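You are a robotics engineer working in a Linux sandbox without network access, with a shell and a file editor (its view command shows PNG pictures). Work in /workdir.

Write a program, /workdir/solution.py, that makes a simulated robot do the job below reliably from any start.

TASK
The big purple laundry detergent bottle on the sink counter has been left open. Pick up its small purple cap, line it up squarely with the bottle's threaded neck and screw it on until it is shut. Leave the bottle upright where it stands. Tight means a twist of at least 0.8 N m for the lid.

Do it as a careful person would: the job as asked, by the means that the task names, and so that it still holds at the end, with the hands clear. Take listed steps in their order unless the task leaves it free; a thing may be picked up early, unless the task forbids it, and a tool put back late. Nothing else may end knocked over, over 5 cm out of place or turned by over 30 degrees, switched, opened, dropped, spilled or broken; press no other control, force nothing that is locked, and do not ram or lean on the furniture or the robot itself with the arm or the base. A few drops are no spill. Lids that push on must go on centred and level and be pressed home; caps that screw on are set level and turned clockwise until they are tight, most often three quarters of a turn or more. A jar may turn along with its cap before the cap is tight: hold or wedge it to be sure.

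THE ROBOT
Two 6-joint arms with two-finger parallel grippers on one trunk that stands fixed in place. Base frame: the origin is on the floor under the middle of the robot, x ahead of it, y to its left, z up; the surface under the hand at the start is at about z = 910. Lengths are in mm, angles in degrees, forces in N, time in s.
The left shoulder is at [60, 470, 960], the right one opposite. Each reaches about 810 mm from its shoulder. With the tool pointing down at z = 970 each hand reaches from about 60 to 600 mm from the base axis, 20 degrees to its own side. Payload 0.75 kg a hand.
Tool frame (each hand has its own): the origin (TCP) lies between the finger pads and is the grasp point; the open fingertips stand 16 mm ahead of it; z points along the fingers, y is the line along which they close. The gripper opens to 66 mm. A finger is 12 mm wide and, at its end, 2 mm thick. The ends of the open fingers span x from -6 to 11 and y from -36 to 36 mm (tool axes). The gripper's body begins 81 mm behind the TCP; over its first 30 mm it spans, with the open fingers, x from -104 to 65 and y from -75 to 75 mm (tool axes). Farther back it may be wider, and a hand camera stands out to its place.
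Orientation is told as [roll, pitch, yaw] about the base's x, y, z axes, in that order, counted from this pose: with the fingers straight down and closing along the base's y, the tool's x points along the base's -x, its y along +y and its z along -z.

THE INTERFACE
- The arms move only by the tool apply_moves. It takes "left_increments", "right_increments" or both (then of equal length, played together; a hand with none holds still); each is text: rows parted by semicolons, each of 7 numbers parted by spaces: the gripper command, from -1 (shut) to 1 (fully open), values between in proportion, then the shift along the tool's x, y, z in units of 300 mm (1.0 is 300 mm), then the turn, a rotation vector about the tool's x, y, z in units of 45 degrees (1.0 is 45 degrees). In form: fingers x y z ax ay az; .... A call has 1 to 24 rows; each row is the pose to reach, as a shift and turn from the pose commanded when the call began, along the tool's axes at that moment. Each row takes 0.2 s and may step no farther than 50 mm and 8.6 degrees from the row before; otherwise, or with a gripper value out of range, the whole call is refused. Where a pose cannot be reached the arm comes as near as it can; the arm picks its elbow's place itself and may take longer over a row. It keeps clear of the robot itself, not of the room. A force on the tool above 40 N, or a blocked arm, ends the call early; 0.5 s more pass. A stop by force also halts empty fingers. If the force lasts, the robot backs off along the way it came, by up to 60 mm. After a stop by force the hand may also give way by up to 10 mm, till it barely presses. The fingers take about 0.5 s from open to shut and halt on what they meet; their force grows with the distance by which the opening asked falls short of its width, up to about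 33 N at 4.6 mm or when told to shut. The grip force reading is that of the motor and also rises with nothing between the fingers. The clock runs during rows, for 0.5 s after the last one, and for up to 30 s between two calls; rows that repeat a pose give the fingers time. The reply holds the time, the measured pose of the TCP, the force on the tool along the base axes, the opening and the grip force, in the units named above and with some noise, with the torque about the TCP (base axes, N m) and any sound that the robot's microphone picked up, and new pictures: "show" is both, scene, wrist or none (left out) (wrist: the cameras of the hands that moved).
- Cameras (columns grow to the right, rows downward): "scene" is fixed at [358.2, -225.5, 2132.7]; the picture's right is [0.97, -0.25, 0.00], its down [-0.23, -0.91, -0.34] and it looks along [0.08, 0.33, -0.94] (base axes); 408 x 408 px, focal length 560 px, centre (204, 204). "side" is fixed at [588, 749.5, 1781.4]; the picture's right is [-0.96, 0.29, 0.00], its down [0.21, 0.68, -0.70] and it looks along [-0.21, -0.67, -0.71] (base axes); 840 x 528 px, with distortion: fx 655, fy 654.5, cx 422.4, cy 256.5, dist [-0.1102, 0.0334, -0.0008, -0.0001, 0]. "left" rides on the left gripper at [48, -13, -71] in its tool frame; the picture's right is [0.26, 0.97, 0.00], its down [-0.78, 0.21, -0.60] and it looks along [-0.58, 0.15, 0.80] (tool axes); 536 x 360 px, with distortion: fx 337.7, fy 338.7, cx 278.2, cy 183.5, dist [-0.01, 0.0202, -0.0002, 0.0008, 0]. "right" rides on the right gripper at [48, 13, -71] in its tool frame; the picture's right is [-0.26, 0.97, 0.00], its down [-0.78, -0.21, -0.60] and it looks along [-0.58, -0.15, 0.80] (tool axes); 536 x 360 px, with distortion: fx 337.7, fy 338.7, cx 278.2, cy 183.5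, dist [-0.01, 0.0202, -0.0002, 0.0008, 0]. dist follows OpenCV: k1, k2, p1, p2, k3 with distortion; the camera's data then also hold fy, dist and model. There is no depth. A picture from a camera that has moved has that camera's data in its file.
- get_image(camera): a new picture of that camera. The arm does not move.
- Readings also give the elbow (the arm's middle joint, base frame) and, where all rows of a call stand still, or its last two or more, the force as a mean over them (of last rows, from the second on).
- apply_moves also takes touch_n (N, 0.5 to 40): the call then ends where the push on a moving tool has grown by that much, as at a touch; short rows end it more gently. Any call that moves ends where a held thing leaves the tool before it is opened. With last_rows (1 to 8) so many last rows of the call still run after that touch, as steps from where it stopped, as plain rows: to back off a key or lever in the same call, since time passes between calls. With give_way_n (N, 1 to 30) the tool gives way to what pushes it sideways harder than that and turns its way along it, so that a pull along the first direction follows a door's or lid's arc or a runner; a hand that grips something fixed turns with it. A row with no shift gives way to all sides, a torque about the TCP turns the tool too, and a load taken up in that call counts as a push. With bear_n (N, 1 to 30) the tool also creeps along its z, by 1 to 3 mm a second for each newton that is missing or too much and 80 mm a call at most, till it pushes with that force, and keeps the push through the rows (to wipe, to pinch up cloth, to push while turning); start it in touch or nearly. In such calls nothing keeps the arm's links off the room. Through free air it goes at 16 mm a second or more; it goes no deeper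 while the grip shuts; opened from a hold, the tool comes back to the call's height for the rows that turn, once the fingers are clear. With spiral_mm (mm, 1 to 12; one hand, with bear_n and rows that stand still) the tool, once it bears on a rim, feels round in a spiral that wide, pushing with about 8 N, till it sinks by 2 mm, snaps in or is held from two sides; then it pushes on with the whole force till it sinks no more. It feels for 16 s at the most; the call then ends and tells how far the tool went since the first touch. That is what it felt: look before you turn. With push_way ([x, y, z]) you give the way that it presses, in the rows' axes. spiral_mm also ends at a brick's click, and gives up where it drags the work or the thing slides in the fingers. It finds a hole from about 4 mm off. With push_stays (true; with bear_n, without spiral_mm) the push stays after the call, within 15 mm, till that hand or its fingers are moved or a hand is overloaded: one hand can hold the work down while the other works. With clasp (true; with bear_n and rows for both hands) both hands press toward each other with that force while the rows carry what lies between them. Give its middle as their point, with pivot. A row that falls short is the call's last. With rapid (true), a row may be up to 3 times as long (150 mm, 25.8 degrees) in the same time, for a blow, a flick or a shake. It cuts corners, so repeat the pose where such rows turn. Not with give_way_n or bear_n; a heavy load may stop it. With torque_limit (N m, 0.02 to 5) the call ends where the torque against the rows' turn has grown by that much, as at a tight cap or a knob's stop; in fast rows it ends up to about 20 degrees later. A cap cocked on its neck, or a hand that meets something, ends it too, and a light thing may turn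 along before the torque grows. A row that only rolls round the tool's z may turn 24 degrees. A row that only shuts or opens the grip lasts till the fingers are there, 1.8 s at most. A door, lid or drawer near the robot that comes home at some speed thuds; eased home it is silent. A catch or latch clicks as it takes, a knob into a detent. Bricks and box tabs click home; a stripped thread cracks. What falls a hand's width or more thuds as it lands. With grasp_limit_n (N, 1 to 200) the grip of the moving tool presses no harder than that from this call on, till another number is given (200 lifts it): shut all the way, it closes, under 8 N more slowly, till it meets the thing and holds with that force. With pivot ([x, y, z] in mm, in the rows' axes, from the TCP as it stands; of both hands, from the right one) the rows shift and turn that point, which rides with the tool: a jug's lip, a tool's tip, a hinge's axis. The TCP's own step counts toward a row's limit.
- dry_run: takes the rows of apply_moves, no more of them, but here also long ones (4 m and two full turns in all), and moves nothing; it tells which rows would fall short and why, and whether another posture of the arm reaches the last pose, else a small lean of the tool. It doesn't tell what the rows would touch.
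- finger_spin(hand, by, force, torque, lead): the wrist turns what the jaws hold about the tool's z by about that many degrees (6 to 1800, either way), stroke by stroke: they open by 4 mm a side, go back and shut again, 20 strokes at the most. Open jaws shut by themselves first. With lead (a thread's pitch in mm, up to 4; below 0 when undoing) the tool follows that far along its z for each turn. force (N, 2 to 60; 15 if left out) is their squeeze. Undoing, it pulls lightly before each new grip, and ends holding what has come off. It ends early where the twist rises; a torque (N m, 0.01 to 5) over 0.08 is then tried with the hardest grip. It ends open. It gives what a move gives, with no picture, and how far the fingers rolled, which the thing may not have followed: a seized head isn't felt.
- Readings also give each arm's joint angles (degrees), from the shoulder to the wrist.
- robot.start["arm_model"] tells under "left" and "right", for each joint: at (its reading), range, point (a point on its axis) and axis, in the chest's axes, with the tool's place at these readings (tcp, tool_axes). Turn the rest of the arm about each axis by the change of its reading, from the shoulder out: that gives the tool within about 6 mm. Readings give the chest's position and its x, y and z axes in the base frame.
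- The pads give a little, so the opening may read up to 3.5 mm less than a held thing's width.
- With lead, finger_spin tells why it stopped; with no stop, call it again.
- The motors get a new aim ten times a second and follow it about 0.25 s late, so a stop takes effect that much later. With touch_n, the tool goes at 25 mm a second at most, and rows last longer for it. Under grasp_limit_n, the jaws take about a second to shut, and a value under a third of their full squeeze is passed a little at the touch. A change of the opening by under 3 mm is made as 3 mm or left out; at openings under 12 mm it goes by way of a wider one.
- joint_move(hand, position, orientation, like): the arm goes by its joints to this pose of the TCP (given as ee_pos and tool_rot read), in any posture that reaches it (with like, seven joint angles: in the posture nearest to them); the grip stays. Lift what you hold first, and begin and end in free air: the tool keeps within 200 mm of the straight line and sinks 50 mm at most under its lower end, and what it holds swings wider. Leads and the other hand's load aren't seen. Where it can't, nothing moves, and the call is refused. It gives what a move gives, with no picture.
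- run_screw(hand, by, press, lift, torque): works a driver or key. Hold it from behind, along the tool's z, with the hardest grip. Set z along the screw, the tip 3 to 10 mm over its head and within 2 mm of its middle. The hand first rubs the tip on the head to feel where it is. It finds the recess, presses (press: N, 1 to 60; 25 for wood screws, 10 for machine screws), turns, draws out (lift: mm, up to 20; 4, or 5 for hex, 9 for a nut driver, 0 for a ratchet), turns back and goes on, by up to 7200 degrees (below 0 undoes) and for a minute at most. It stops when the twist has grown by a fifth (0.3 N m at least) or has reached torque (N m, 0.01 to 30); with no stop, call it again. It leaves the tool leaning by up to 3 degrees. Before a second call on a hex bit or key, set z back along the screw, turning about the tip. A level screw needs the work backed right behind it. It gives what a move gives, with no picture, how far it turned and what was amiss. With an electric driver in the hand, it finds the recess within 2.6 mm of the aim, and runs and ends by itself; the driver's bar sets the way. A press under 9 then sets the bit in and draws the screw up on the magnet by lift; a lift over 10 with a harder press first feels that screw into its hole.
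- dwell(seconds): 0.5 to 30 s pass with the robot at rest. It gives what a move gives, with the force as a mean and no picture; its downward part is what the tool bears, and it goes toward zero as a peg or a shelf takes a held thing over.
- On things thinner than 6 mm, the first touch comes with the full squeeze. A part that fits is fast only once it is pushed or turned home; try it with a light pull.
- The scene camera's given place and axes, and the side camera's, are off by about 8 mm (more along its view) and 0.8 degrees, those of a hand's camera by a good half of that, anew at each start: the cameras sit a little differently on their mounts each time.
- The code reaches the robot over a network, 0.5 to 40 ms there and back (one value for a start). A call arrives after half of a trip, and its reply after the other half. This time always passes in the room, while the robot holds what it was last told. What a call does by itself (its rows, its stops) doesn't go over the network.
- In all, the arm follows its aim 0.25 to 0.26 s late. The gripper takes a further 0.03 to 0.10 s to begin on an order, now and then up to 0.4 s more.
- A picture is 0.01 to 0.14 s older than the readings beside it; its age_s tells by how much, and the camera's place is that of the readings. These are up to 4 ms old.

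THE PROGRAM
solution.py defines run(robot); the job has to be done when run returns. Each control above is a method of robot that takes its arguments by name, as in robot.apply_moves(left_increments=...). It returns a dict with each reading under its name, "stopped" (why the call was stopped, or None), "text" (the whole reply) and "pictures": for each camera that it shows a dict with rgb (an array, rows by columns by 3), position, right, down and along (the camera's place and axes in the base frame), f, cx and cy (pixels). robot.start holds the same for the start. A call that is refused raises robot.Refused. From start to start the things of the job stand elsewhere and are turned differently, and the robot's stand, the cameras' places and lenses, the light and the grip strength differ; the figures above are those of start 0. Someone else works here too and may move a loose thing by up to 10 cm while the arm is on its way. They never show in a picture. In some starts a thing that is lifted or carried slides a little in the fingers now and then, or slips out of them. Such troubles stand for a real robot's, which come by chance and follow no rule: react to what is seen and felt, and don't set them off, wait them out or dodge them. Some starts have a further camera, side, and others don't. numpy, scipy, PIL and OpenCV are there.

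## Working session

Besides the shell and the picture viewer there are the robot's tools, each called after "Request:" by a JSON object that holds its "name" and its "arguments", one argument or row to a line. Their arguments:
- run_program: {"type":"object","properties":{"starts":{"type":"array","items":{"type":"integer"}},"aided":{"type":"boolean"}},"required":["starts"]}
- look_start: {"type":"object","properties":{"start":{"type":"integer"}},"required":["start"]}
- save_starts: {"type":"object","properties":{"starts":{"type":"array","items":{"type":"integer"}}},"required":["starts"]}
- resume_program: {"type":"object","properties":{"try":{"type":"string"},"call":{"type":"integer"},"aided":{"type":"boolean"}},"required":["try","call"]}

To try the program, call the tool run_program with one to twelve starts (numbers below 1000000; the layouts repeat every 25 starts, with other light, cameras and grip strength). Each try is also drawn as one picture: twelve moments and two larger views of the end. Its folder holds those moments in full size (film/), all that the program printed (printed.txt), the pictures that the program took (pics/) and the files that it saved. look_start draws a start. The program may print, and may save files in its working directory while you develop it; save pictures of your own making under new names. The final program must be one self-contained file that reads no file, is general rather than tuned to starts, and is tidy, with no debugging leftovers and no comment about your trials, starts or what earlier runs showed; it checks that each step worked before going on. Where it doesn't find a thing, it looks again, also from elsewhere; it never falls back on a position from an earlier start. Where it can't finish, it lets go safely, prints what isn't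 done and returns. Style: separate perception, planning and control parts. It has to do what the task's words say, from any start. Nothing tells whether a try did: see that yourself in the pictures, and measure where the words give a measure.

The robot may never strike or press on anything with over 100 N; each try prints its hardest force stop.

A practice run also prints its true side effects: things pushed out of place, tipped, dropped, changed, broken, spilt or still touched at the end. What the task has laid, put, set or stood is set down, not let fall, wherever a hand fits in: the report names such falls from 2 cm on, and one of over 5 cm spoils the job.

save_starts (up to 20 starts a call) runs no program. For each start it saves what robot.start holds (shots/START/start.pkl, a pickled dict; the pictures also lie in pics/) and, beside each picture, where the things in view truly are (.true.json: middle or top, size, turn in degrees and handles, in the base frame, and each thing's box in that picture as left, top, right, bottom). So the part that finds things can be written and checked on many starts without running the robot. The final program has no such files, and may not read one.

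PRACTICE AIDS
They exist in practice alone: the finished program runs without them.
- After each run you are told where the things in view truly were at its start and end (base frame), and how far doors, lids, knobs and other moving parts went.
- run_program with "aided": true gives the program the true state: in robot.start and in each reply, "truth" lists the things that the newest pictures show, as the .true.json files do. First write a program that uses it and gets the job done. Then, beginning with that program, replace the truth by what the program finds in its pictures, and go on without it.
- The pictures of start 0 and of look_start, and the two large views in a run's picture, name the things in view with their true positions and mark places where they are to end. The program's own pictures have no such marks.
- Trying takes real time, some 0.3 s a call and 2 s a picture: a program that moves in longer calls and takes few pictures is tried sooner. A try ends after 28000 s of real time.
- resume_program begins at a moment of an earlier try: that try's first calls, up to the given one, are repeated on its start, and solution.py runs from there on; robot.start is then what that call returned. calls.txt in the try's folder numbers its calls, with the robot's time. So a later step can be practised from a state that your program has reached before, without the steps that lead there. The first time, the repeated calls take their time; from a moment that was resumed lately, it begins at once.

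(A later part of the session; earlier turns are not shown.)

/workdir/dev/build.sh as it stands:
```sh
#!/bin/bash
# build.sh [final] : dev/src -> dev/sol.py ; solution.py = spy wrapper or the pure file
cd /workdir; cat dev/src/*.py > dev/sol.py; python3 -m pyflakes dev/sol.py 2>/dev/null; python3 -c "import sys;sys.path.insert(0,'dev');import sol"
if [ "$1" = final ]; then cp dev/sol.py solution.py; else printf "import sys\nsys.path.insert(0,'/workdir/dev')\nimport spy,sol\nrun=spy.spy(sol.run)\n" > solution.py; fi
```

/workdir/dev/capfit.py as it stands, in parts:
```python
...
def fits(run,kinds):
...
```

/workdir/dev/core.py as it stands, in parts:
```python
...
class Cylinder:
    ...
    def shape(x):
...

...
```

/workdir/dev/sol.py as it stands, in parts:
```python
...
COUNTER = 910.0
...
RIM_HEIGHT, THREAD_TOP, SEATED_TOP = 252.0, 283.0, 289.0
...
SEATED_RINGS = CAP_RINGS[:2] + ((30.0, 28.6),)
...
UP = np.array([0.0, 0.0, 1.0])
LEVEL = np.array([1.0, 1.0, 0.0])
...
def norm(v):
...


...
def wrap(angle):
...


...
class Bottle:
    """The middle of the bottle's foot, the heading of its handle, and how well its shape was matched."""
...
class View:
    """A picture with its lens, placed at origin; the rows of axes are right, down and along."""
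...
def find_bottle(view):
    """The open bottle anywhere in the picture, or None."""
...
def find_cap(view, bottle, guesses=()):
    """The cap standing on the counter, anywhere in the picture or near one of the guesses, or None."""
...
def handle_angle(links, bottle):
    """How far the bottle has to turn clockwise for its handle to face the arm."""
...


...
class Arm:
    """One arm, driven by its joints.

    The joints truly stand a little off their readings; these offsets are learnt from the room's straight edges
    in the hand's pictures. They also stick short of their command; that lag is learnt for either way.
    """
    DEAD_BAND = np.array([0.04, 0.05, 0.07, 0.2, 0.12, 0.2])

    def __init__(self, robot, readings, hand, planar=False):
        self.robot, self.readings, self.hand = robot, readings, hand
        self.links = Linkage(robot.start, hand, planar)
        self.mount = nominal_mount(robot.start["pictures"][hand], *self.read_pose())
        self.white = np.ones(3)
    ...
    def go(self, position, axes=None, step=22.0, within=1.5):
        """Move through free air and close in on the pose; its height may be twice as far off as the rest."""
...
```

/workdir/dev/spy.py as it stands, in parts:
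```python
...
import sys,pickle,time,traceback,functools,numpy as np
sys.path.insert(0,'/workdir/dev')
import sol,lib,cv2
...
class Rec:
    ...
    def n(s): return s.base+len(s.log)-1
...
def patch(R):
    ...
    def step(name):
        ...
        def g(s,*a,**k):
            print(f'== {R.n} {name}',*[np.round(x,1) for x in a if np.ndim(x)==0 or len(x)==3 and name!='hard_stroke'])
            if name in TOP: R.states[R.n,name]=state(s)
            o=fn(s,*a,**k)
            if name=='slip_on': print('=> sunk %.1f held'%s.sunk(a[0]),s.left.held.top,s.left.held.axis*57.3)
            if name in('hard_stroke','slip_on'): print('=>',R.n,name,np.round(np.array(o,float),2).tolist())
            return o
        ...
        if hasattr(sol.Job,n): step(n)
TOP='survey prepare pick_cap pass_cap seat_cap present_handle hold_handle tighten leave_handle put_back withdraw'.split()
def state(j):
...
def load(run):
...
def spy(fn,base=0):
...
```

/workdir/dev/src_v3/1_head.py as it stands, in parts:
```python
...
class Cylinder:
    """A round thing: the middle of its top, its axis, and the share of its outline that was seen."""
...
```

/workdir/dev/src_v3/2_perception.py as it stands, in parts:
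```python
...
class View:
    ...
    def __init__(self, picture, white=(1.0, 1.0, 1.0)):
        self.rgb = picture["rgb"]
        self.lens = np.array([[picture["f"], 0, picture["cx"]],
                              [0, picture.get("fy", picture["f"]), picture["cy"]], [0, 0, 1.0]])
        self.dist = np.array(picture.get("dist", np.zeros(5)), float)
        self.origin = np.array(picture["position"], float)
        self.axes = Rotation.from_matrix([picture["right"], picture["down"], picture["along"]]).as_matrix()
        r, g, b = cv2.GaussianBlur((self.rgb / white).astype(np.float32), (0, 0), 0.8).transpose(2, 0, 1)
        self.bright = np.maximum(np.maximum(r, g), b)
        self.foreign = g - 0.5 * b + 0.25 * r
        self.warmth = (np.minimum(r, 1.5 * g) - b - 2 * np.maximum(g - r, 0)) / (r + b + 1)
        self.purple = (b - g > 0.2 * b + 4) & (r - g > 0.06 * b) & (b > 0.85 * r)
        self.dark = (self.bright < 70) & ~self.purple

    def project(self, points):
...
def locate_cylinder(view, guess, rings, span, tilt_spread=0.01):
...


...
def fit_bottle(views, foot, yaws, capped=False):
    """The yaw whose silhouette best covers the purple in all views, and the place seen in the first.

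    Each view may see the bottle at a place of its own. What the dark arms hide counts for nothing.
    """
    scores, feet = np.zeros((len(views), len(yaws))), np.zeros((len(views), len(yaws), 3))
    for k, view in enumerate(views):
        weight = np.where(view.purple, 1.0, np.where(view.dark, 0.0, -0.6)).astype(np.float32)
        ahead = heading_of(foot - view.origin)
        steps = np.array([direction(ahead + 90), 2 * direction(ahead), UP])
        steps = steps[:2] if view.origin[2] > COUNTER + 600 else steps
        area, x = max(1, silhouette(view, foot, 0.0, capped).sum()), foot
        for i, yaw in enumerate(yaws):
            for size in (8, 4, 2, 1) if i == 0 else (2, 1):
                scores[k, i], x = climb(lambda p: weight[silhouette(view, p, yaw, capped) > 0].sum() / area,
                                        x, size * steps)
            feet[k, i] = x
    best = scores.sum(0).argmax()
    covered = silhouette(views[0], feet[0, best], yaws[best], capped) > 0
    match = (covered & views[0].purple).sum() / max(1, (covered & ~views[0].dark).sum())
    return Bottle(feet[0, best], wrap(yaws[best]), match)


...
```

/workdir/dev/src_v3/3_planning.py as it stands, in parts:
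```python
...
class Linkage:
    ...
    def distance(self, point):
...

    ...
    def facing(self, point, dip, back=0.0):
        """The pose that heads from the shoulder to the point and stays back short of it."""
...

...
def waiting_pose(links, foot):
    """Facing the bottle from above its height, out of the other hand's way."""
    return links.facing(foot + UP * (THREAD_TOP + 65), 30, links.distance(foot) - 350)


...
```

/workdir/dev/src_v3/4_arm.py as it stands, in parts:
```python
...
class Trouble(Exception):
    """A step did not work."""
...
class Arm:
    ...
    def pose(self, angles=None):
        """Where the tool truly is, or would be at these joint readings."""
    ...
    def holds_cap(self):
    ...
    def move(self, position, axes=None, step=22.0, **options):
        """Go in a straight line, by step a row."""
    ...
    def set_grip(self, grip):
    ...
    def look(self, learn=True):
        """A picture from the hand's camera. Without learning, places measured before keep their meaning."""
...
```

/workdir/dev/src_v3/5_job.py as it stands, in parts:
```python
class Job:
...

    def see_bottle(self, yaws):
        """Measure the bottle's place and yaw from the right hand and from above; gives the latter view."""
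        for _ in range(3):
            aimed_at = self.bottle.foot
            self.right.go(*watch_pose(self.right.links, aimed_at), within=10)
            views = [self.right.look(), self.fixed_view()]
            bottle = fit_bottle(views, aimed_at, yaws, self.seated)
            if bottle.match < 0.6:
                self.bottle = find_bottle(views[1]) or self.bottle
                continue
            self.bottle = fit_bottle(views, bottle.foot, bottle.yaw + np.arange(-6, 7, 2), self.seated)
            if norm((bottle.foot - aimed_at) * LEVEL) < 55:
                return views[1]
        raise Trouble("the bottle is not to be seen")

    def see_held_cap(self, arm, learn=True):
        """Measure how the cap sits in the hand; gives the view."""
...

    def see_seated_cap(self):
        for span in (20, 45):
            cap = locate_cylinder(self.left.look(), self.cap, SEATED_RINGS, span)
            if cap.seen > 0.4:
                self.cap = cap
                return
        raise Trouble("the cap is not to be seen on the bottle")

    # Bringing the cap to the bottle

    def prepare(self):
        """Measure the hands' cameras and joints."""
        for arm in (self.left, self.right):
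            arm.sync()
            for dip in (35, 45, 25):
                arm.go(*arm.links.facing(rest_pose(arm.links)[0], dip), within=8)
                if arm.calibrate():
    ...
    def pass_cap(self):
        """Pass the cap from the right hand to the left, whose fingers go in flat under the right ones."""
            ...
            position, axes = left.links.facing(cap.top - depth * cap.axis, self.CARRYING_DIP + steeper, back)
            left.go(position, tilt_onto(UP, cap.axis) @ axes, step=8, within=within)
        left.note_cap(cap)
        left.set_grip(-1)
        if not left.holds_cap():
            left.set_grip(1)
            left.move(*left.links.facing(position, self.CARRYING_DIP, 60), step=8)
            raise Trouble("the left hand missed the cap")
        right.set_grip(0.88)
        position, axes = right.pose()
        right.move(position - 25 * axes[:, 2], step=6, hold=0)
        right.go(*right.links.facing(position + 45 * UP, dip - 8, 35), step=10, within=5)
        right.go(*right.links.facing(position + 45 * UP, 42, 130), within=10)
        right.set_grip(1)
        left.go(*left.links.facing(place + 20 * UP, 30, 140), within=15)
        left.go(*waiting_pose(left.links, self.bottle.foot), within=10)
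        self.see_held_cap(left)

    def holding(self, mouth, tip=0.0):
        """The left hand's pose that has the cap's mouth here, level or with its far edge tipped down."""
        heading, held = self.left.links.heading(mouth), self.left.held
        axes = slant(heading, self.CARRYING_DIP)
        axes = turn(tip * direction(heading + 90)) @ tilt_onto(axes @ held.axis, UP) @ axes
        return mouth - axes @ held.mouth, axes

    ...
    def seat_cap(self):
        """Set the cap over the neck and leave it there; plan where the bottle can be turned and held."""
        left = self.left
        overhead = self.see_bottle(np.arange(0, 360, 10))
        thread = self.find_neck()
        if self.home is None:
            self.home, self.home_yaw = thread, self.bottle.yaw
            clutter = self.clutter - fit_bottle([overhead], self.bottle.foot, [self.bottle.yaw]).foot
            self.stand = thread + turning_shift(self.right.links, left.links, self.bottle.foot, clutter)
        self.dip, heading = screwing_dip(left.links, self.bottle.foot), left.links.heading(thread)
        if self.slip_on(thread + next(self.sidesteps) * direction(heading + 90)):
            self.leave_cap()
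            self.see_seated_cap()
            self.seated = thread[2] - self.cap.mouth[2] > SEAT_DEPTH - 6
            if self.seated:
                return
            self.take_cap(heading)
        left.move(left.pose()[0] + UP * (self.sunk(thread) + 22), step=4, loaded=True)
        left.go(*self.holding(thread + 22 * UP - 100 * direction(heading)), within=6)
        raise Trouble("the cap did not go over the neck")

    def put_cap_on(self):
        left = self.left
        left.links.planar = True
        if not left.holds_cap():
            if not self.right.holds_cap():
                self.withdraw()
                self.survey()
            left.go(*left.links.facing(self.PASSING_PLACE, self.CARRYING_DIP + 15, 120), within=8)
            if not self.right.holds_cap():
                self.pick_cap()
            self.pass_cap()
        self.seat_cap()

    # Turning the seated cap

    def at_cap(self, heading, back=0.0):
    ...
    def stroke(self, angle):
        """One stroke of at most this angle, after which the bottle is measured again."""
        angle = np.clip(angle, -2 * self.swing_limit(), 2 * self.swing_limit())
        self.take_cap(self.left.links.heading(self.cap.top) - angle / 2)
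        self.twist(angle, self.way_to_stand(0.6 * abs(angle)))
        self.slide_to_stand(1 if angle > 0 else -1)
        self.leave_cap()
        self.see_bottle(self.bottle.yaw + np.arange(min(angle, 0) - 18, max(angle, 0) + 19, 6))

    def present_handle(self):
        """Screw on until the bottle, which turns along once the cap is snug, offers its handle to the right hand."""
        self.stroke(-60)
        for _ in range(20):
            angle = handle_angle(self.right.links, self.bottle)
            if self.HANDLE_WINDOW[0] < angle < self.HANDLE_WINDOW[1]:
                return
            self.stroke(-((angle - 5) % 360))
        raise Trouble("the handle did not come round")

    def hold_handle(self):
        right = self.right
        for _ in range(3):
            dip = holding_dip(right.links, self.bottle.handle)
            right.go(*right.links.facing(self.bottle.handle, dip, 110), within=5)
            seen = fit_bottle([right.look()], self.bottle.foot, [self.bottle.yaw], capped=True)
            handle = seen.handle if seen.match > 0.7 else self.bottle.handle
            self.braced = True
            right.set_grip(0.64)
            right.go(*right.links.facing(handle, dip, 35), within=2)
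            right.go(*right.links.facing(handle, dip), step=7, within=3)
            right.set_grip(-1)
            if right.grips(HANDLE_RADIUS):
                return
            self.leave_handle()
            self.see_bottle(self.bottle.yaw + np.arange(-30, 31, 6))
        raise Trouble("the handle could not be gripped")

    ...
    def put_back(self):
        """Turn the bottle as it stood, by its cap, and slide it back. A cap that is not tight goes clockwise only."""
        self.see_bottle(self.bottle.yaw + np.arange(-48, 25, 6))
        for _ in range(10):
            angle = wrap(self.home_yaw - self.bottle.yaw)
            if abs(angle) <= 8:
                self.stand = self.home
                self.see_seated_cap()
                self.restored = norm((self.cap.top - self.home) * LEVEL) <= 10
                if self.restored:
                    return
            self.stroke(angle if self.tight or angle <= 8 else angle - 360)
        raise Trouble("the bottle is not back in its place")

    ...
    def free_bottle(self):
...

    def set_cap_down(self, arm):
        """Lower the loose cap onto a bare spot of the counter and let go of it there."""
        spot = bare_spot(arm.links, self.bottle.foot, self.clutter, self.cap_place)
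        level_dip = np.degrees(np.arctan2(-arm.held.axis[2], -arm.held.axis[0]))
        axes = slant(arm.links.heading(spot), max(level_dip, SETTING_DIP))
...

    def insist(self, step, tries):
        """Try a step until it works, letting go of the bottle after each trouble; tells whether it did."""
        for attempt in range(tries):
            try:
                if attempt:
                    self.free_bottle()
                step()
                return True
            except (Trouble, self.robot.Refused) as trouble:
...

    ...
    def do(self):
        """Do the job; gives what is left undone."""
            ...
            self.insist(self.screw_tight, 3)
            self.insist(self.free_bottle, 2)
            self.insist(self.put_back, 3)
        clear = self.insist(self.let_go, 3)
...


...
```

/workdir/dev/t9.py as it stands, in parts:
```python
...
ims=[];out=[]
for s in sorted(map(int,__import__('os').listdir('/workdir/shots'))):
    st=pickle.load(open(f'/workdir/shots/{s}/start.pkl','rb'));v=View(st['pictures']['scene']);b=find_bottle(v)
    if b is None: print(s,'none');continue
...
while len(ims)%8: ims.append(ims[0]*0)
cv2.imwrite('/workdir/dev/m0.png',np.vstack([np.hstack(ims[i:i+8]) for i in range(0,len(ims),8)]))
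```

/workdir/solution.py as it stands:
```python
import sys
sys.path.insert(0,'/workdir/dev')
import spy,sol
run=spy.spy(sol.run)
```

Request:
{"name": "save_starts", "arguments": {
  "starts": [120,121,122,123,124,125,126,127,128,129,130,131,132,133,134,135,136,137,138,139]
}}

```text
shots/120: start.pkl, pics/000_scene.true.json, pics/000_right.true.json, pics/000_left.true.json, pics/000_side.true.json
shots/121: start.pkl, pics/000_scene.true.json, pics/000_right.true.json, pics/000_left.true.json, pics/000_side.true.json
shots/122: start.pkl, pics/000_scene.true.json, pics/000_right.true.json, pics/000_left.true.json, pics/000_side.true.json
shots/123: start.pkl, pics/000_scene.true.json, pics/000_right.true.json, pics/000_left.true.json, pics/000_side.true.json
shots/124: start.pkl, pics/000_scene.true.json, pics/000_right.true.json, pics/000_left.true.json, pics/000_side.true.json
shots/125: start.pkl, pics/000_scene.true.json, pics/000_right.true.json, pics/000_left.true.json, pics/000_side.true.json
shots/126: start.pkl, pics/000_scene.true.json, pics/000_right.true.json, pics/000_left.true.json, pics/000_side.true.json
shots/127: start.pkl, pics/000_scene.true.json, pics/000_right.true.json, pics/000_left.true.json, pics/000_side.true.json
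shots/128: start.pkl, pics/000_scene.true.json, pics/000_right.true.json, pics/000_left.true.json, pics/000_side.true.json
shots/129: start.pkl, pics/000_scene.true.json, pics/000_right.true.json, pics/000_left.true.json, pics/000_side.true.json
shots/130: start.pkl, pics/000_scene.true.json, pics/000_right.true.json, pics/000_left.true.json, pics/000_side.true.json
shots/131: start.pkl, pics/000_scene.true.json, pics/000_right.true.json, pics/000_left.true.json, pics/000_side.true.json
shots/132: start.pkl, pics/000_scene.true.json, pics/000_right.true.json, pics/000_left.true.json, pics/000_side.true.json
shots/133: start.pkl, pics/000_scene.true.json, pics/000_right.true.json, pics/000_left.true.json, pics/000_side.true.json
shots/134: start.pkl, pics/000_scene.true.json, pics/000_right.true.json, pics/000_left.true.json, pics/000_side.true.json
shots/135: start.pkl, pics/000_scene.true.json, pics/000_right.true.json, pics/000_left.true.json, pics/000_side.true.json
shots/136: start.pkl, pics/000_scene.true.json, pics/000_right.true.json, pics/000_left.true.json, pics/000_side.true.json
shots/137: start.pkl, pics/000_scene.true.json, pics/000_right.true.json, pics/000_left.true.json, pics/000_side.true.json
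shots/138: start.pkl, pics/000_scene.true.json, pics/000_right.true.json, pics/000_left.true.json, pics/000_side.true.json
shots/139: start.pkl, pics/000_scene.true.json, pics/000_right.true.json, pics/000_left.true.json, pics/000_side.true.json
```

Request:
{"name": "save_starts", "arguments": {
  "starts": [140,141,142,143,144,145,146,147,148,149,154,156,160,167,174,179,181,185,192,199]
}}

```text
shots/140: start.pkl, pics/000_scene.true.json, pics/000_right.true.json, pics/000_left.true.json, pics/000_side.true.json
shots/141: start.pkl, pics/000_scene.true.json, pics/000_right.true.json, pics/000_left.true.json, pics/000_side.true.json
shots/142: start.pkl, pics/000_scene.true.json, pics/000_right.true.json, pics/000_left.true.json, pics/000_side.true.json
shots/143: start.pkl, pics/000_scene.true.json, pics/000_right.true.json, pics/000_left.true.json, pics/000_side.true.json
shots/144: start.pkl, pics/000_scene.true.json, pics/000_right.true.json, pics/000_left.true.json, pics/000_side.true.json
shots/145: start.pkl, pics/000_scene.true.json, pics/000_right.true.json, pics/000_left.true.json, pics/000_side.true.json
shots/146: start.pkl, pics/000_scene.true.json, pics/000_right.true.json, pics/000_left.true.json, pics/000_side.true.json
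shots/147: start.pkl, pics/000_scene.true.json, pics/000_right.true.json, pics/000_left.true.json, pics/000_side.true.json
shots/148: start.pkl, pics/000_scene.true.json, pics/000_right.true.json, pics/000_left.true.json, pics/000_side.true.json
shots/149: start.pkl, pics/000_scene.true.json, pics/000_right.true.json, pics/000_left.true.json, pics/000_side.true.json
shots/154: start.pkl, pics/000_scene.true.json, pics/000_right.true.json, pics/000_left.true.json, pics/000_side.true.json
shots/156: start.pkl, pics/000_scene.true.json, pics/000_right.true.json, pics/000_left.true.json, pics/000_side.true.json
shots/160: start.pkl, pics/000_scene.true.json, pics/000_right.true.json, pics/000_left.true.json, pics/000_side.true.json
shots/167: start.pkl, pics/000_scene.true.json, pics/000_right.true.json, pics/000_left.true.json, pics/000_side.true.json
shots/174: start.pkl, pics/000_scene.true.json, pics/000_right.true.json, pics/000_left.true.json, pics/000_side.true.json
shots/179: start.pkl, pics/000_scene.true.json, pics/000_right.true.json, pics/000_left.true.json, pics/000_side.true.json
shots/181: start.pkl, pics/000_scene.true.json, pics/000_right.true.json, pics/000_left.true.json, pics/000_side.true.json
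shots/185: start.pkl, pics/000_scene.true.json, pics/000_right.true.json, pics/000_left.true.json, pics/000_side.true.json
shots/192: start.pkl, pics/000_scene.true.json, pics/000_right.true.json, pics/000_left.true.json, pics/000_side.true.json
shots/199: start.pkl, pics/000_scene.true.json, pics/000_right.true.json, pics/000_left.true.json, pics/000_side.true.json
```

```bash
cd /workdir; cat > dev/t10.py <<'E'
import sys,pickle,json,glob,os,numpy as np,cv2
from multiprocessing import Pool
sys.path.insert(0,'/workdir/dev');import sol
from sol import *
np.set_printoptions(precision=0,suppress=True,linewidth=200)
def one(s):
    st=pickle.load(open(f'/workdir/shots/{s}/start.pkl','rb'));v=View(st['pictures']['scene']);b=find_bottle(v)
    t=sum([(lambda t:t if isinstance(t,list) else t['things'])(json.load(open(f))) for f in glob.glob(f'/workdir/shots/{s}/pics/*.true.json')],[])
    g=lambda n:([x for x in t if n in x['name']] or [None])[0];mid=lambda x:np.array(x.get('middle',x.get('centre')))
    B=g('deter');P=g('plate');C=mid(P)[:2]+[60,200] if P else None
    if b is None: return s,'no bottle',v,True
    c=find_cap(v,b);eb=b.foot[:2]-mid(B)[:2];ey=wrap(b.yaw-B.get('yaw',B.get('turn',0)));ec=c.top[:2]-C if c else None
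    bad=norm(eb)>40 or abs(ey)>16 or c is None or norm(ec)>40 or b.match<0.75
    return s,f'f{v.lens[0,0]:.0f} {v.rgb.shape[1]} side{int("side" in st["pictures"])} bottle {eb} yaw {ey:.0f} m{b.match:.2f} cap {ec} {c.seen if c else 0:.2f}',v,bad
ims=[];R=Pool(8).map(one,sorted(map(int,os.listdir('/workdir/shots'))))
for s,txt,v,bad in R:
    if bad:
        print(s,txt);im=cv2.resize(v.rgb[:,:,::-1],(256,256),interpolation=cv2.INTER_AREA);cv2.putText(im,str(s),(2,14),0,.5,(255,255,0),1);ims.append(im)
print(len(R),'starts',len(ims),'flagged')
while len(ims)%5: ims.append(ims[0]*0)
cv2.imwrite('/workdir/dev/m0.png',np.vstack([np.hstack(ims[i:i+5]) for i in range(0,len(ims),5)]))
E
python3 dev/t10.py
```

```text
10 f560 408 side1 bottle [  0. -11.] yaw -2 m0.75 cap [  2. -11.] 1.00
24 f560 408 side1 bottle [-5. 26.] yaw -164 m0.69 cap [-1. 16.] 1.00
25 f560 408 side1 bottle [3. 7.] yaw 168 m0.87 cap [5. 4.] 1.00
122 f560 408 side1 bottle [-8. -3.] yaw -176 m0.97 cap [-6.  3.] 0.97
138 f560 408 side1 bottle [13.  3.] yaw 172 m0.95 cap [19. -3.] 0.98
142 f560 408 side1 bottle [-19. -10.] yaw 178 m0.94 cap [-13. -17.] 0.82
149 f560 408 side1 bottle [-5.  8.] yaw -164 m0.76 cap [-1.  1.] 1.00
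174 f560 408 side1 bottle [5. 9.] yaw -164 m0.79 cap [ 6. -4.] 1.00
199 f560 408 side1 bottle [ 16. -19.] yaw -164 m0.89 cap [  9. -24.] 1.00
100 starts 9 flagged
```

```bash
cd /workdir; python3 - <<'E'
import sys;sys.path.insert(0,'dev');from ed import *
P='2_perception.py'
sub(P,'''        self.dark = (self.bright < 70) & ~self.purple
''','''        self.overhead = self.origin[2] > COUNTER + 600
        white = (self.warmth < 0.08) & (self.bright > np.median(self.bright))
        self.hiding = ((self.bright < 70) | (white & self.overhead)) & ~self.purple
''')
sub(P,'''What the dark arms hide counts for nothing.''','''What the dark arms hide, or from above
    a white cupboard, counts for nothing.''')
sub(P,'np.where(view.dark, 0.0, -0.6)','np.where(view.hiding, 0.0, -0.6)')
sub(P,'steps[:2] if view.origin[2] > COUNTER + 600 else steps','steps[:2] if view.overhead else steps')
sub(P,'~views[0].dark','~views[0].hiding')
E
bash dev/build.sh; python3 dev/t10.py
```

```text
25 f560 408 side1 bottle [1. 7.] yaw 168 m0.89 cap [5. 4.] 1.00
122 f560 408 side1 bottle [-8. -3.] yaw -176 m0.97 cap [-6.  3.] 0.97
138 f560 408 side1 bottle [13.  3.] yaw 172 m0.95 cap [19. -3.] 0.98
142 f560 408 side1 bottle [-19. -10.] yaw 178 m0.94 cap [-13. -17.] 0.82
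199 f560 408 side1 bottle [ 16. -19.] yaw -164 m0.91 cap [  9. -24.] 1.00
100 starts 5 flagged
```

View /workdir/dev/m0.png

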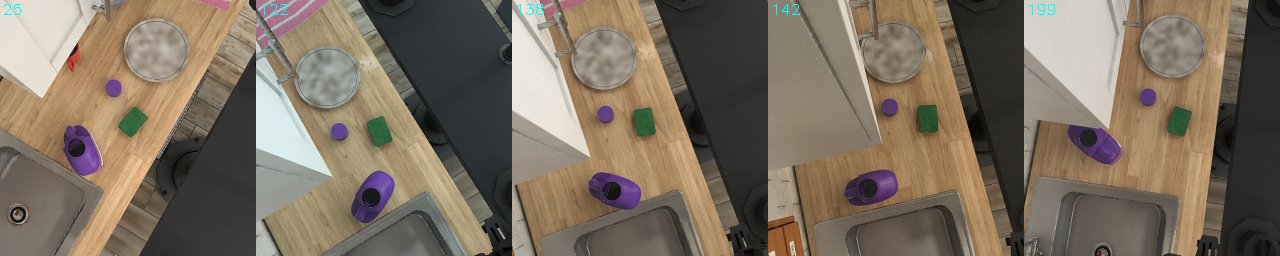

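```bash
cd /workdir; cat > dev/slides.py <<'E'
import sys,glob,pickle,numpy as np
sys.path.insert(0,'/workdir/dev');import sol,lib
for dn in sorted(sum([glob.glob(f'/workdir/runs/{r}_start*') for r in sys.argv[1:]],[]),key=lambda s:int(s.split('start')[-1])):
    d=pickle.load(open(dn+'/spy.pkl','rb'));L=d['log'];out=[];t0=None;path=0
    seat=min([n for n,k in d['states'] if k=='present_handle'] or [999]);fits={(f['n'],f['cam']):f for f in d['fits'] if f['kind']=='cap'}
    for i,r in enumerate(L[:seat]):
        if 'left_ee_pos' not in r: continue
        g={h:45<r[h+'_finger_gap']<59 and r[h+'_grip_force']>15 for h in('left','right')}
        h='left' if g['left'] else 'right' if g['right'] else None
        if not h: continue
        p=np.array(r[h+'_ee_pos'])
        if t0 is None: t0=r['t'];last=p
        path+=np.linalg.norm(p-last);last=p
        f=fits.get((i,h))
        if f:
            cam=f['axes']@(f['top']-20*f['axis']-f['origin']);up=f['axes']@f['axis']
            out.append((h[0],round(r['t']-t0),round(path/100),cam@up))
    s='';prev={}
    for h,t,p,v in out:
        if h not in prev or abs(v-prev[h])>2.5: s+=f' {h}@{t}s/{p}dm:{v:.0f}';prev[h]=v
    print(dn.split('/')[-1][:3],dn.split('start')[-1]+':'+s,end=' | ')
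E
python3 dev/slides.py 027 028 031
```

```text
028 2: r@11s/4dm:-50 l@37s/8dm:34 l@62s/10dm:39 | 027 4: r@12s/5dm:-47 l@37s/6dm:38 l@68s/12dm:41 | 028 4: r@12s/4dm:-45 l@39s/9dm:36 l@66s/13dm:39 | 027 9: r@11s/4dm:-54 l@33s/6dm:37 l@56s/10dm:41 l@70s/12dm:36 l@82s/14dm:26 l@109s/17dm:29 | 028 9: r@11s/4dm:-54 l@42s/8dm:36 l@63s/12dm:40 l@78s/13dm:44 | 027 10: r@11s/4dm:-55 l@36s/6dm:33 l@45s/8dm:28 l@59s/10dm:25 l@73s/12dm:22 l@80s/14dm:8 | 028 10: r@11s/4dm:-56 l@38s/8dm:28 l@46s/10dm:21 l@54s/12dm:4 | 027 11: r@12s/5dm:-55 l@34s/7dm:35 l@57s/10dm:42 | 028 11: r@12s/5dm:-58 l@41s/8dm:40 l@47s/10dm:30 | 027 12: r@11s/4dm:-59 l@35s/6dm:24 l@53s/9dm:14 | 027 13: r@11s/4dm:-52 l@41s/6dm:37 l@58s/9dm:45 | 028 13: r@11s/4dm:-53 l@45s/9dm:35 | 027 16: r@11s/4dm:-60 l@38s/6dm:28 l@49s/9dm:21 | 027 17: r@11s/4dm:-62 l@35s/6dm:35 l@45s/9dm:33 l@47s/9dm:26 | 028 17: r@11s/4dm:-61 l@38s/9dm:34 l@58s/12dm:29 l@68s/13dm:32 | 027 18: r@11s/4dm:-52 l@32s/6dm:36 | 028 18: r@11s/4dm:-48 l@37s/9dm:38 l@64s/12dm:45 | 027 19: r@11s/4dm:-61 l@34s/6dm:36 l@66s/11dm:41 | 027 20: r@11s/4dm:-54 l@35s/6dm:37 | 028 20: r@11s/4dm:-52 l@41s/8dm:40 l@87s/14dm:44 | 027 21: r@12s/5dm:-47 l@36s/6dm:33 l@142s/24dm:37 | 028 21: r@11s/5dm:-48 l@38s/9dm:32 l@64s/13dm:36 | 031 25: r@11s/4dm:-58 l@39s/9dm:31 l@64s/12dm:36 | 031 26: r@11s/4dm:-55 l@37s/8dm:31 l@63s/12dm:34 | 031 28: r@11s/4dm:-57 l@39s/8dm:38 l@72s/13dm:42 | 031 30: r@11s/4dm:-56 l@37s/8dm:39 l@43s/9dm:34 l@66s/12dm:38 | 031 31: r@11s/4dm:-59 l@40s/8dm:30 l@66s/13dm:33 | 031 32: r@12s/5dm:-47 l@39s/9dm:42 l@55s/13dm:34 l@65s/13dm:40 | 031 33: r@11s/4dm:-53 l@39s/8dm:30 l@63s/12dm:34 | 031 37: r@11s/4dm:-55 l@39s/8dm:37 l@63s/11dm:41 | 031 39: r@11s/4dm:-59 l@41s/8dm:23 l@68s/12dm:19 | 031 40: r@11s/4dm:-53 l@37s/8dm:35 | 031 41: r@11s/4dm:-53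 l@41s/9dm:35 l@69s/12dm:31 | 031 44: r@11s/4dm:-59 l@37s/9dm:39 l@54s/12dm:34 l@64s/12dm:40 | 
```

```bash
cd /workdir; python3 - <<'E'
s=open('dev/slides.py').read()
s=s.replace("cam@up))","-cam[1]*0.966-cam[0]*(0.26 if h=='right' else -0.26)))").replace("{v:.0f}';prev","{v:.0f}';prev").replace("    print(dn.split","    if s.count('l@')>1 or '-a' in sys.argv: print(dn.split")
open('dev/slides.py','w').write(s)
E
python3 dev/slides.py 026 027 028 031; echo; python3 dev/slides.py 028 031 -a | tr '|' '\n' | awk '{printf "%s%s ", $2,$3}' | sed -E 's/r@[0-9]+s\/[0-9]+dm://g'
```

```text
026 5: r@16s/4dm:22 l@41s/6dm:3 l@119s/20dm:8 | 027 9: r@11s/4dm:25 l@33s/6dm:-4 l@82s/14dm:-1 | 026 10: r@16s/4dm:25 l@39s/6dm:0 l@70s/12dm:7 l@116s/20dm:10 l@138s/24dm:14 | 027 10: r@11s/4dm:24 l@36s/6dm:-1 l@45s/8dm:5 l@80s/14dm:14 | 028 10: r@11s/4dm:23 l@38s/8dm:3 l@46s/10dm:7 l@54s/12dm:14 | 028 11: r@12s/5dm:25 l@41s/8dm:-6 l@47s/10dm:2 | 027 12: r@11s/4dm:25 l@35s/6dm:7 l@53s/9dm:12 | 027 16: r@11s/4dm:27 l@38s/6dm:2 l@49s/9dm:7 | 027 17: r@11s/4dm:29 l@35s/6dm:-2 l@47s/9dm:2 | 031 30: r@11s/4dm:26 l@37s/8dm:-7 l@43s/9dm:-3 | 031 32: r@12s/5dm:25 l@39s/9dm:-5 l@65s/13dm:-2 | 031 39: r@11s/4dm:27 l@41s/8dm:7 l@51s/11dm:12 | 031 44: r@11s/4dm:30 l@37s/9dm:-5 l@54s/12dm:-2 | 
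2:20 4:26 9:25 10:23 11:25 13:25 17:29 18:20 20:23 21:28 25:26 26:25 28:26 30:26 31:30 32:25 33:22 37:24 39:27 40:23 41:26 44:30  
```

```bash
cd /workdir; python3 - <<'E'
import sys;sys.path.insert(0,'dev');from ed import *
J='5_job.py'
sub('3_planning.py','''    return links.facing(foot + UP * (THREAD_TOP + 65), 30, links.distance(foot) - 350)''','''    return links.facing(foot + UP * (THREAD_TOP + 70), 30, min(200, links.distance(foot) - 350))''')
cut(J,'''        right.set_grip(0.88)''','    def holding(','''
    def part_hands(self):
        """The right hand leaves the cap to the left, which takes it toward the bottle."""
        left, right = self.left, self.right
        right.set_grip(0.88)
        position, axes = right.pose()
        dip = np.degrees(np.arcsin(-axes[2, 2]))
        right.move(position - 25 * axes[:, 2], step=6, hold=0)
        right.go(*right.links.facing(position + 45 * UP, dip - 8, 35), step=10, within=5)
        right.go(*right.links.facing(position + 45 * UP, 42, 130), within=10)
        right.set_grip(1)
        left.go(*left.links.facing(self.PASSING_PLACE + 30 * UP, 30, 50), within=15)
        left.go(*waiting_pose(left.links, self.bottle.foot), within=10)

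''')
sub(J,'''            self.pass_cap()
        self.seat_cap()
''','''            self.pass_cap()
        if self.right.holds_cap():
            self.part_hands()
        self.seat_cap()
''')
sub(J,'''        left = self.left
        overhead = self.see_bottle(np.arange(0, 360, 10))
''','''        left = self.left
        self.see_held_cap(left)
        overhead = self.see_bottle()
''')
sub(J,'if self.home is None:','if self.home is None or norm(thread - self.home) > 25:')
sub(J,'''    def see_bottle(self, yaws):
        """Measure the bottle's place and yaw from the right hand and from above; gives the latter view."""
        for _ in range(3):
''','''    def see_bottle(self, least=-180, most=179):
        """Measure the bottle, turned by least to most, from the right hand and from above; gives the latter view."""
        yaws = self.bottle.yaw + np.arange(least, most + 1, 6)
        for _ in range(3):
''')
sub(J,'self.see_bottle(self.bottle.yaw + np.arange(min(angle, 0) - 18, max(angle, 0) + 19, 6))','self.see_bottle(min(angle, 0) - 18, max(angle, 0) + 18)')
sub(J,'self.see_bottle(self.bottle.yaw + np.arange(-30, 31, 6))','self.see_bottle(-30, 30)')
sub(J,'self.see_bottle(self.bottle.yaw + np.arange(-48, 25, 6))','self.see_bottle(-48, 24)')
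cut(J,'    def see_seated_cap','    # Bringing','''    def see_seated_cap(self):
        view, over_bottle = self.left.look(), Cylinder(self.bottle.foot * LEVEL + self.cap.top * UP)
        for guess, span in ((self.cap, 20), (self.cap, 45), (over_bottle, 45)):
            cap = locate_cylinder(view, guess, SEATED_RINGS, span)
            if cap.seen > 0.4:
                self.cap = cap
                return
        raise Trouble("the cap is not to be seen on the bottle")

''')
sub(J,'''    def set_cap_down''','''    def start_afresh(self):
        """After a trouble, let go of the capped bottle and find how it stands."""
        self.free_bottle()
        if self.seated:
            self.see_bottle()
            if norm((self.bottle.foot - self.cap.top) * LEVEL) > 35:
                self.cap = Cylinder(self.bottle.foot * LEVEL + self.cap.top * UP)

    def set_cap_down''')
sub(J,'''        """Try a step until it works, letting go of the bottle after each trouble; tells whether it did."""
        for attempt in range(tries):
            try:
                if attempt:
                    self.free_bottle()
''','''        """Try a step until it works; tells whether it did."""
        for attempt in range(tries):
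            try:
                if attempt:
                    self.start_afresh()
''')
sub(J,'''            self.insist(self.free_bottle, 2)
''','')
sub(J,'''        self.see_bottle(-48, 24)
''','''        self.free_bottle()
        self.see_bottle(-48, 24)
''')
E
sed -i "s/TOP='survey prepare pick_cap pass_cap seat_cap/TOP='survey prepare pick_cap pass_cap part_hands set_cap_down seat_cap/; s/for x in a if np.ndim(x)==0 or/for x in a if not isinstance(x,sol.Arm) and (np.ndim(x)==0 or/; s/and name!='hard_stroke'\])/and name!='hard_stroke')])/" dev/spy.py; bash dev/build.sh; grep -n "def step" -A5 dev/spy.py | head -8; grep -n "def pass_cap" -A32 dev/src/5_job.py | tail -12
```

```text
64:    def step(name):
65-        fn=getattr(sol.Job,name)
66-        def g(s,*a,**k):
67-            print(f'== {R.n} {name}',*[np.round(x,1) for x in a if not isinstance(x,sol.Arm) and (np.ndim(x)==0 or len(x)==3 and name!='hard_stroke')])
68-            if name in TOP: R.states[R.n,name]=state(s)
69-            o=fn(s,*a,**k)
145-        if not left.holds_cap():
146-            left.set_grip(1)
147-            left.move(*left.links.facing(position, self.CARRYING_DIP, 60), step=8)
148-            raise Trouble("the left hand missed the cap")
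149-
150-    def part_hands(self):
151-        """The right hand leaves the cap to the left, which takes it toward the bottle."""
152-        left, right = self.left, self.right
153-        right.set_grip(0.88)
154-        position, axes = right.pose()
155-        dip = np.degrees(np.arcsin(-axes[2, 2]))
156-        right.move(position - 25 * axes[:, 2], step=6, hold=0)
```

```bash
cd /workdir; python3 - <<'E'
import sys;sys.path.insert(0,'dev');from ed import *
J='5_job.py'
cut(J,'''        self.stroke(-60)
''','''        raise Trouble("the handle did not come round")''','''        for _ in range(20):
            angle = handle_angle(self.right.links, self.bottle)
            if not self.HANDLE_WINDOW[0] < angle < self.HANDLE_WINDOW[1]:
                self.stroke(-((angle - 5) % 360))
            elif norm((self.stand - self.cap.top) * LEVEL) > 10:
                self.stroke(-2)
            else:
                return
''')
E
bash dev/build.sh; cat > dev/exp_fault.py <<'E'
import sys,os,numpy as np
sys.path.insert(0,'/workdir/dev')
import spy,sol
from sol import *
def f(R):
    S=int(os.getcwd().split('start')[-1].split('/')[0]) if 'start' in os.getcwd() else None
    if S is None:
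        b=np.array([t for t in R.start['truth'] if 'deter' in t['name']][0]['centre'][:2]);S=min(AT,key=lambda s:norm(b-AT[s]))
    kind,arg=PLAN[S];print('! FAULT',kind,arg);j=Job(R);n=[0]
    def after(name,fn,times=1):
        o=getattr(Job,name)
        def g(s,*a,**k):
            r=o(s,*a,**k);n[0]+=1
            if n[0]<=times: fn(s)
            return r
        setattr(Job,name,g)
    def before(name,fn,times=1):
        o=getattr(Job,name)
        def g(s,*a,**k):
            n[0]+=1
            if n[0]<=times: fn(s)
            return o(s,*a,**k)
        setattr(Job,name,g)
    def drop(arm):
        g=arm.grip;arm.set_grip(1);R.dwell(seconds=1);arm.set_grip(g);R.get_image(camera='scene')
    def fail(s): raise Trouble('injected')
    upto=True
    if kind=='cap': before('pick_cap',lambda s:setattr(s,'cap',Cylinder(s.cap.top+np.r_[arg,0])))
    if kind=='bottle': before('pass_cap',lambda s:setattr(s,'bottle',Bottle(s.bottle.foot+np.r_[arg,0],s.bottle.yaw+40)))
    if kind=='late': before('find_neck',lambda s:setattr(s,'bottle',Bottle(s.bottle.foot+np.r_[arg,0],s.bottle.yaw)))
    if kind=='dropR':
        def d(s): s.right.go(*s.right.links.facing(s.cap.top+arg*UP,50,20),within=8);drop(s.right)
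        before('pass_cap',d)
    if kind=='dropP': before('part_hands',lambda s:(s.left.set_grip(1),s.left.move(*s.left.links.facing(s.left.pose()[0],20,70)),drop(s.right)))
    if kind=='dropL': before('slip_on',lambda s:drop(s.left))
    if kind=='noseat': before('slip_on',fail,99);upto=False
    if kind=='nopass': before('pass_cap',fail,99);upto=False
    if kind=='handle': before('hold_handle',lambda s:setattr(s,'bottle',Bottle(s.bottle.foot,s.bottle.yaw+arg)));upto=False
    if upto: j.insist(j.survey,2) and j.insist(j.prepare,2) and j.insist(j.put_cap_on,5)
    else:
        o=Job.insist;Job.insist=lambda s,st,t:o(s,st,min(t,2));print('Not done:',j.do())
    R.get_image(camera='scene')
AT={0:(541,192),1:(572,76),2:(416,144),3:(614,172),4:(667,181),5:(502,111),6:(637,147),7:(624,170),8:(530,129),9:(586,117),11:(469,0),12:(528,143),14:(601,119),15:(546,68),22:(532,204),23:(587,133),24:(660,189)}
PLAN={0:('cap',(100,0)),1:('cap',(-70,-70)),3:('cap',(-60,80)),8:('bottle',(80,-60)),9:('late',(-50,80)),22:('dropR',120),23:('dropP',0),14:('dropL',0),24:('noseat',0),2:('noseat',0),11:('nopass',0),15:('handle',45)}
run=spy.spy(f)
E
cp dev/exp_fault.py solution.py; sed -i "s/    S=int(os.getcwd.*/    S=None/" solution.py dev/exp_fault.py
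```

```text
(no output)
```

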